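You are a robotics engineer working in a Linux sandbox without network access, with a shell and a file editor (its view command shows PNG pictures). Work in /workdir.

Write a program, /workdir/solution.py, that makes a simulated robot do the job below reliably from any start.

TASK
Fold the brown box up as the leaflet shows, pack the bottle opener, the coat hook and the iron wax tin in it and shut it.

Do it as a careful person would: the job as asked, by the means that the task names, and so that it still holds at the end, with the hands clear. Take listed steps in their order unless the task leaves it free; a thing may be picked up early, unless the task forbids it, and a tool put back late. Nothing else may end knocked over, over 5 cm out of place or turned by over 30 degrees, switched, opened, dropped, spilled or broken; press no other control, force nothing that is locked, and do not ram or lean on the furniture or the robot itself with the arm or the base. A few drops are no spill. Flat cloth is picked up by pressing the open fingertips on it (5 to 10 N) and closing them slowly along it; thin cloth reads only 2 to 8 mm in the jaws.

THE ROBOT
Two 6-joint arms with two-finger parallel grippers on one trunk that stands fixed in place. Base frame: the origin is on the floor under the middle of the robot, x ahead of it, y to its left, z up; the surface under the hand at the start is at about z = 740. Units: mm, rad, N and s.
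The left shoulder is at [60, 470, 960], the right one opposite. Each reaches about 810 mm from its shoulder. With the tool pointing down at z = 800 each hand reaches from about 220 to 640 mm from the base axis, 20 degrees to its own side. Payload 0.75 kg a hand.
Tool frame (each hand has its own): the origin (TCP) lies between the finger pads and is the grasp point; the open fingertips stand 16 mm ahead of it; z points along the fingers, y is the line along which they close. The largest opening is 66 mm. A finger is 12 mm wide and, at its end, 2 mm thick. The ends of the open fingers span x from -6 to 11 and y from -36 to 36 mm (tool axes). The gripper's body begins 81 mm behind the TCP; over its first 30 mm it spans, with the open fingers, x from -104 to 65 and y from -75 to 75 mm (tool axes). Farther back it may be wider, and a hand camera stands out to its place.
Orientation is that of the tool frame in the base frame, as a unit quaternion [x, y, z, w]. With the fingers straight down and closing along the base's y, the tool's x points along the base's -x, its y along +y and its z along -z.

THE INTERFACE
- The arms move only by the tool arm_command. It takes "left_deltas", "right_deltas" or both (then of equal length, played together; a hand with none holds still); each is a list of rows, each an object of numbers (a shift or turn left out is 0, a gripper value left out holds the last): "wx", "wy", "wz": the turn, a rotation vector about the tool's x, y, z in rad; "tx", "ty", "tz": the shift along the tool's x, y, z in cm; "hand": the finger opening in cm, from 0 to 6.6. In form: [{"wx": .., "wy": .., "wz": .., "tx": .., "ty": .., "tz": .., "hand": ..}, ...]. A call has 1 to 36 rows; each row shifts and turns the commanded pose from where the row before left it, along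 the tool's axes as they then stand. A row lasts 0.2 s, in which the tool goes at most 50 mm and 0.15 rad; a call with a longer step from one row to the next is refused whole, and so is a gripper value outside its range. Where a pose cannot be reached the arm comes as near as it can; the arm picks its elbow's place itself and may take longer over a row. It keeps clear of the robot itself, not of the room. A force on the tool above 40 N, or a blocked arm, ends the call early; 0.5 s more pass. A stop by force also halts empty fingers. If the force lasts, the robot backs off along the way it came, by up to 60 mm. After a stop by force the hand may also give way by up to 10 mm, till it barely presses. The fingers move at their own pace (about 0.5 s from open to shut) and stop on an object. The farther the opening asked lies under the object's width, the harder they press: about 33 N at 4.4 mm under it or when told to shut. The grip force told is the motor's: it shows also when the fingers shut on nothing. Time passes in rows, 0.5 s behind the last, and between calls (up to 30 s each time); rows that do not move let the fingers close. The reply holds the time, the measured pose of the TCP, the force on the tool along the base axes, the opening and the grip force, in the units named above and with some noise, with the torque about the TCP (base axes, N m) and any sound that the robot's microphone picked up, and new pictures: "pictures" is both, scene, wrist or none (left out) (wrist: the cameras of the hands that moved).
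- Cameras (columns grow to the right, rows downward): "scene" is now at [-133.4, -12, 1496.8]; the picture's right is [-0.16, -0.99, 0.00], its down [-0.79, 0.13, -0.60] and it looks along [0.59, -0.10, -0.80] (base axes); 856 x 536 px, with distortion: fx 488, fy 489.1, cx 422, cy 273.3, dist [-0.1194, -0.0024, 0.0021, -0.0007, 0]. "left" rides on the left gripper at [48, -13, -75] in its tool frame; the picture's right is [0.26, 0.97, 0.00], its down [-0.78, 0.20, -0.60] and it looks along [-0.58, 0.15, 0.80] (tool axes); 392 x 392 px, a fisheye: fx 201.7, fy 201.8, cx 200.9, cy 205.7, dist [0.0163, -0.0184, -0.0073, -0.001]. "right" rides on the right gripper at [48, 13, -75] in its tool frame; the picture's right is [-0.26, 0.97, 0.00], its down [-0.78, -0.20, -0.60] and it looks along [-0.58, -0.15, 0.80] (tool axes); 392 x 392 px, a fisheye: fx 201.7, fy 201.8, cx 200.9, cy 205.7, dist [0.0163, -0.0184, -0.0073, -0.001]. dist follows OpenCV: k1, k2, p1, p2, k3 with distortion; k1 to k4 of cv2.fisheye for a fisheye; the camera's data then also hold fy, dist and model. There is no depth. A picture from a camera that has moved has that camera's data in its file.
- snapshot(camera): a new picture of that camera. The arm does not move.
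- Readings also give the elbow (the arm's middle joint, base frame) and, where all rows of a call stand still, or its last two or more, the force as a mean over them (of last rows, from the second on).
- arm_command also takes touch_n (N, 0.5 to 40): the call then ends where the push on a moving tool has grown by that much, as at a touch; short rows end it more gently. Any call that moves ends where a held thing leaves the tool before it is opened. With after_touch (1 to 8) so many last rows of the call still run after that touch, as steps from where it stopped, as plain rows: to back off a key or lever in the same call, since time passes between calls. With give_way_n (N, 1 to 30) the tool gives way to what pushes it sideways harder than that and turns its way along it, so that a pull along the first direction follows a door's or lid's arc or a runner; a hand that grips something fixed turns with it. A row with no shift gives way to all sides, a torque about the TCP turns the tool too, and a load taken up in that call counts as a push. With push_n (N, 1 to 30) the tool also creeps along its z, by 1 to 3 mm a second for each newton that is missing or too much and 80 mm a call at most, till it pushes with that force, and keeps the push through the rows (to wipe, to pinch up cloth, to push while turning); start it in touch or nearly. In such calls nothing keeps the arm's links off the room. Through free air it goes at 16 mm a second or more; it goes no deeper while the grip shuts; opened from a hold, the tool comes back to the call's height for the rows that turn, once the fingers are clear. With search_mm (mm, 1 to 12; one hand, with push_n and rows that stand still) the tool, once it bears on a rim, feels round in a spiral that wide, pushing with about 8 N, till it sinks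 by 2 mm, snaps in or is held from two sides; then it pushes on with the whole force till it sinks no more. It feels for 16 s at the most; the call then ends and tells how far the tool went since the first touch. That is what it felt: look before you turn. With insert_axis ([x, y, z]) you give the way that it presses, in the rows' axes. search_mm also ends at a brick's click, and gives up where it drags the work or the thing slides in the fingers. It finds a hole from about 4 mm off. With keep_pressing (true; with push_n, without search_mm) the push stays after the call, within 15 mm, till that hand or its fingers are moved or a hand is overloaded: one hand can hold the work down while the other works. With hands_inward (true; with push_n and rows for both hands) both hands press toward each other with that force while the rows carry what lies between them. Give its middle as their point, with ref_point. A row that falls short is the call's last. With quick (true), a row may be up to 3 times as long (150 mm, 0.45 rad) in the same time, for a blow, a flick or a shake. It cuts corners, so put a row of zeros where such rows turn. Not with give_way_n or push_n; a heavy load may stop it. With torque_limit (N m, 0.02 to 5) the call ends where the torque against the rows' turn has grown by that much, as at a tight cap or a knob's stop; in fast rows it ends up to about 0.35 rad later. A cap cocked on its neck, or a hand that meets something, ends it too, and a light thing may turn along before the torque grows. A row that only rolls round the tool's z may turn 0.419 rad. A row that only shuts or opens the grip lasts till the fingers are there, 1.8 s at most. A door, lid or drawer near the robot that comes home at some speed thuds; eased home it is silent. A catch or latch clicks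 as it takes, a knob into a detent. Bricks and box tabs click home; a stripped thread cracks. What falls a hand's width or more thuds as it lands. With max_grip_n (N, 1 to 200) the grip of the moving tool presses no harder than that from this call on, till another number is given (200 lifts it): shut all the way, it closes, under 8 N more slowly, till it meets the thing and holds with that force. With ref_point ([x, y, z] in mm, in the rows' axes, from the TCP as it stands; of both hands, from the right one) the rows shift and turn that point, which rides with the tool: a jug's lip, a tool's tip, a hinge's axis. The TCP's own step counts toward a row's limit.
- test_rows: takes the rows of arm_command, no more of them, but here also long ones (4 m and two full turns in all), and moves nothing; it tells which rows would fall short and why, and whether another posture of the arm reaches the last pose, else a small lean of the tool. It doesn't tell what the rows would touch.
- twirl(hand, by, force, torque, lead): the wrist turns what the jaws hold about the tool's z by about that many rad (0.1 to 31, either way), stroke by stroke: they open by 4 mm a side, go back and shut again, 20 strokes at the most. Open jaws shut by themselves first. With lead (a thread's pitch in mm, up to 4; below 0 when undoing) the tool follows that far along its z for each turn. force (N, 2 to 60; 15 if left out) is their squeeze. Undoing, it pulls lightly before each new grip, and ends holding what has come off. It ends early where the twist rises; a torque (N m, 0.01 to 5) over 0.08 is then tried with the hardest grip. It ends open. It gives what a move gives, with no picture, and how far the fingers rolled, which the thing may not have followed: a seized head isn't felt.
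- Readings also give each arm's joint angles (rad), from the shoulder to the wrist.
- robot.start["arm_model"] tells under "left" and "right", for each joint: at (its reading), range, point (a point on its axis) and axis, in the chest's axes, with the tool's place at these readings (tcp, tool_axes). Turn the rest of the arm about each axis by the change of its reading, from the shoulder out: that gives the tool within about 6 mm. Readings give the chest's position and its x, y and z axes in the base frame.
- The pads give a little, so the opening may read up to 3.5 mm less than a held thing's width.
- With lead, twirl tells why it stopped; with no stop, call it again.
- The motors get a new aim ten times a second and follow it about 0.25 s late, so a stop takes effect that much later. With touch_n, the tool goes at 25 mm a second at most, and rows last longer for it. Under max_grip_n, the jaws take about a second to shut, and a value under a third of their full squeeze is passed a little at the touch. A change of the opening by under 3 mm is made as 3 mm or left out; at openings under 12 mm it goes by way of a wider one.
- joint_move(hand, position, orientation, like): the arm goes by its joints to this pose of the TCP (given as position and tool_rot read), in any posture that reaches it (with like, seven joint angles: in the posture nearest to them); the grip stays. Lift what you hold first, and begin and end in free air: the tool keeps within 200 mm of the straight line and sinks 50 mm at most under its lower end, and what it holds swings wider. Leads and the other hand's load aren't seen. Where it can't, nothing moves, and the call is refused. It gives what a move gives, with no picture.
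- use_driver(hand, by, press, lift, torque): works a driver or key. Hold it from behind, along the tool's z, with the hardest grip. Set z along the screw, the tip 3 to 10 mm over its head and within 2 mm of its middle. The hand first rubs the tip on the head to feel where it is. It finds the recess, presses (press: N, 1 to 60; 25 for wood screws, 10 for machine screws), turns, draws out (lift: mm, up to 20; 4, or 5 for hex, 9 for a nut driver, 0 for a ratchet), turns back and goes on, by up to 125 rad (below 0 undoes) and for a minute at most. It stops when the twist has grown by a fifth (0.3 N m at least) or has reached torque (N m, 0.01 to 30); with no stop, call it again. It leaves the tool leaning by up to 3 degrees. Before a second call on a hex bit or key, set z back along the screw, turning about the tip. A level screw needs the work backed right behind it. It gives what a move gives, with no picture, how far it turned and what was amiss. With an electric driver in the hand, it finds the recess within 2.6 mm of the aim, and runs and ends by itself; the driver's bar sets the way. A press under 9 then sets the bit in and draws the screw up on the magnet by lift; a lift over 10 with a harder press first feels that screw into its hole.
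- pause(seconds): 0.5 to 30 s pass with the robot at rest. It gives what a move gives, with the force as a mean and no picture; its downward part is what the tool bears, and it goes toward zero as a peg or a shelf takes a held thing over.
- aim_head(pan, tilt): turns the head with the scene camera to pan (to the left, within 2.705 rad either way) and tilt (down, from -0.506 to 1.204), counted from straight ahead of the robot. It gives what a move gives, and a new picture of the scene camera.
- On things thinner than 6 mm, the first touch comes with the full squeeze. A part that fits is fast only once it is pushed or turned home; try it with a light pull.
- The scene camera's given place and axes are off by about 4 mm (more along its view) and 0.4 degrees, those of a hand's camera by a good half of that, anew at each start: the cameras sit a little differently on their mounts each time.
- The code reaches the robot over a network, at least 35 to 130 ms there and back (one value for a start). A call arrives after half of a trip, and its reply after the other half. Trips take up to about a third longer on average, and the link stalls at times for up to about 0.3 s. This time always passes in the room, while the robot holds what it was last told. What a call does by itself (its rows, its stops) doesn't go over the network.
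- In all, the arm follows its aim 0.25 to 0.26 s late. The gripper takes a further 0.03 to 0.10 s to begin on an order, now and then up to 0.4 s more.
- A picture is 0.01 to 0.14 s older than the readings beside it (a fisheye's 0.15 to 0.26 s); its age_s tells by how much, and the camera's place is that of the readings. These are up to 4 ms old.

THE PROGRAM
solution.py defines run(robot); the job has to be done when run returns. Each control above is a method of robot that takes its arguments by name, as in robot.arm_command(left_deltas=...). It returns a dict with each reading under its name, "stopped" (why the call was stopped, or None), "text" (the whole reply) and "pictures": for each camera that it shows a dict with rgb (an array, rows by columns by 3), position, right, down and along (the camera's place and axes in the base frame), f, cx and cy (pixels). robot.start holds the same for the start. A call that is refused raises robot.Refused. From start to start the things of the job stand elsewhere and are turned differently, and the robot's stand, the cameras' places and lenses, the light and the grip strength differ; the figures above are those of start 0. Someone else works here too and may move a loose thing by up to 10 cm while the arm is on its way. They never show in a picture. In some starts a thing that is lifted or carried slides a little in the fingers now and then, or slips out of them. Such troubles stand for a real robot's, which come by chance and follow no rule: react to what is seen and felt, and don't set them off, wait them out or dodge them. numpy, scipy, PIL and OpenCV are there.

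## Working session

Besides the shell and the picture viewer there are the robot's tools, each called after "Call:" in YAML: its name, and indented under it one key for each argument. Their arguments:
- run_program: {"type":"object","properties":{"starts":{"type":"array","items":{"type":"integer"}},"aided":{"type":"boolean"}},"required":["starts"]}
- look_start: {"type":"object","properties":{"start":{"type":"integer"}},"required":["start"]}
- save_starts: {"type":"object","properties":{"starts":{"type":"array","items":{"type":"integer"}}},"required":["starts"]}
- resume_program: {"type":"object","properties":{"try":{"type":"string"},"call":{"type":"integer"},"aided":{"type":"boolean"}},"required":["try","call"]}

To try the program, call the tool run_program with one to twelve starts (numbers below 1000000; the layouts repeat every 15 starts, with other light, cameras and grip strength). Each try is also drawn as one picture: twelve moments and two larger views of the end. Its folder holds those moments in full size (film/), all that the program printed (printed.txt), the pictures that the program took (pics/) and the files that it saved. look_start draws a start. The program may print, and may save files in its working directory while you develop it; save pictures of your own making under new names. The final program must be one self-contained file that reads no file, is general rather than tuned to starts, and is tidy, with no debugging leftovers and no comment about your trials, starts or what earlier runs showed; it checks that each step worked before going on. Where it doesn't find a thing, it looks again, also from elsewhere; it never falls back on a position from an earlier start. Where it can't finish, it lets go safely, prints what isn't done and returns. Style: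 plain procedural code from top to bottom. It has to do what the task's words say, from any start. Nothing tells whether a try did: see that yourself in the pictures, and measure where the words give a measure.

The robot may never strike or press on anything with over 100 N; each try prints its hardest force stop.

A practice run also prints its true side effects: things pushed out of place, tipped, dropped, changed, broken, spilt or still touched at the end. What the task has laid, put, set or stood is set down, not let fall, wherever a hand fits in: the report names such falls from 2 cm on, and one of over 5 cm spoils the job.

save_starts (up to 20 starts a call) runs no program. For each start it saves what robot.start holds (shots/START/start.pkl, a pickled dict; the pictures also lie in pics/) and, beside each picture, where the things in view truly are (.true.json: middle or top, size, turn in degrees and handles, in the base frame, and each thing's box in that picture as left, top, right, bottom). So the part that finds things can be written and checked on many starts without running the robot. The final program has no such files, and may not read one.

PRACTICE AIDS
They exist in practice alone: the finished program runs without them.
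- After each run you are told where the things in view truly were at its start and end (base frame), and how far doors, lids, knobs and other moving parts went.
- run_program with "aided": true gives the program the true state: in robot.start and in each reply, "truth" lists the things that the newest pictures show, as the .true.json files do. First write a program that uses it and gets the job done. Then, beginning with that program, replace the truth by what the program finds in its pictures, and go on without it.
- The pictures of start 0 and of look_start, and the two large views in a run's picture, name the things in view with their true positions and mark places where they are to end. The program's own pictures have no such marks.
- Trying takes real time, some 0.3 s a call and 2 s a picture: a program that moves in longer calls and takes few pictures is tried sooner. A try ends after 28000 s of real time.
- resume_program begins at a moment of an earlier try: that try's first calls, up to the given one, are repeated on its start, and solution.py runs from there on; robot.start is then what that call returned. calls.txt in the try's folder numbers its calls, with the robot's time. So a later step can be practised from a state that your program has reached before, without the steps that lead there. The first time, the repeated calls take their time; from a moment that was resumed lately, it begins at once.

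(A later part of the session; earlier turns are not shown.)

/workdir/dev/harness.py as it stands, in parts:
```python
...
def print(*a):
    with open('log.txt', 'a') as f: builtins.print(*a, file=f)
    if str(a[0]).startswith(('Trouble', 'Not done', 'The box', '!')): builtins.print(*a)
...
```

```bash
cd /workdir && for r in 097_start64 097_start65 098_start73 098_start76 098_start79; do echo "== $r"; python3 - $r <<'E'
import sys
c=[l.split() for l in open('runs/'+sys.argv[1]+'/calls.txt') if l[0].isdigit()]
s=[i for i,x in enumerate(c) if x[3]=='snapshot']
i0=s[-11]
print(' '.join(('%s(%.1f)'%(x[3][0],float(x[1])-float(p[1])) if x[3]!='snapshot' else '\nSNAP') for p,x in zip(c[i0-1:],c[i0:s[-3]+1])))
E
done
```

```text
== 097_start64

SNAP 
SNAP a(5.8) p(1.0) 
SNAP a(1.0) a(1.2) a(1.3) a(0.7) p(1.1) a(1.2) a(7.7) p(1.0) 
SNAP a(3.9) p(1.0) 
SNAP 
SNAP a(5.7) p(1.1) 
SNAP a(1.0) a(1.2) a(1.3) a(1.9) p(1.6) a(1.3) a(7.8) a(1.2) a(1.5) a(1.2) a(1.1) p(1.1) a(1.3) a(1.0) p(1.0) 
SNAP a(3.7) p(1.0) 
SNAP
== 097_start65

SNAP 
SNAP a(4.1) p(1.1) 
SNAP a(1.1) a(1.2) a(1.4) a(1.5) p(1.6) a(1.4) p(1.0) a(1.2) a(2.8) p(1.1) 
SNAP a(4.0) p(1.1) 
SNAP 
SNAP a(4.1) p(1.1) 
SNAP a(1.1) a(1.1) a(1.4) a(1.9) p(1.6) a(1.3) a(3.1) a(1.2) a(1.6) a(1.1) a(1.2) p(1.1) a(1.5) a(0.9) p(1.1) 
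SNAP a(3.7) p(1.1) 
SNAP
== 098_start73

SNAP 
SNAP a(5.7) p(1.1) 
SNAP a(1.0) a(1.2) a(1.4) a(1.6) p(1.5) a(1.2) p(1.0) a(1.2) a(7.8) p(1.0) 
SNAP a(3.9) p(1.0) 
SNAP 
SNAP a(5.8) p(1.1) 
SNAP a(1.0) a(1.2) a(1.4) a(1.8) p(1.6) a(1.4) a(7.7) a(1.2) a(1.5) a(1.2) a(1.2) p(1.0) a(1.6) a(1.0) p(1.0) 
SNAP a(3.8) p(1.0) 
SNAP
== 098_start76

SNAP 
SNAP a(5.9) p(1.0) 
SNAP a(1.1) a(1.2) a(1.4) a(1.7) p(1.6) a(1.2) p(1.0) a(1.2) a(7.8) p(1.1) 
SNAP a(3.9) p(1.1) 
SNAP 
SNAP a(5.7) p(1.1) 
SNAP a(1.1) a(1.2) a(1.4) a(1.9) p(1.6) a(1.4) a(7.8) a(1.2) a(1.6) a(1.1) a(1.3) p(1.1) a(1.4) a(1.0) p(1.1) 
SNAP a(4.0) p(1.0) 
SNAP
== 098_start79

SNAP 
SNAP a(4.1) p(1.1) 
SNAP a(1.2) a(1.2) a(1.4) a(1.2) p(1.6) a(1.4) a(6.2) a(1.0) a(1.6) a(1.2) a(1.2) p(1.1) a(1.2) a(1.5) p(1.1) 
SNAP a(4.0) p(1.1) 
SNAP 
SNAP a(5.7) p(1.1) 
SNAP a(1.1) a(1.2) a(1.4) a(1.4) p(1.6) a(1.4) a(7.8) a(1.3) a(1.6) a(1.2) a(1.0) p(1.1) a(1.4) a(1.0) p(1.1) 
SNAP a(3.7) p(1.1) 
SNAP
```

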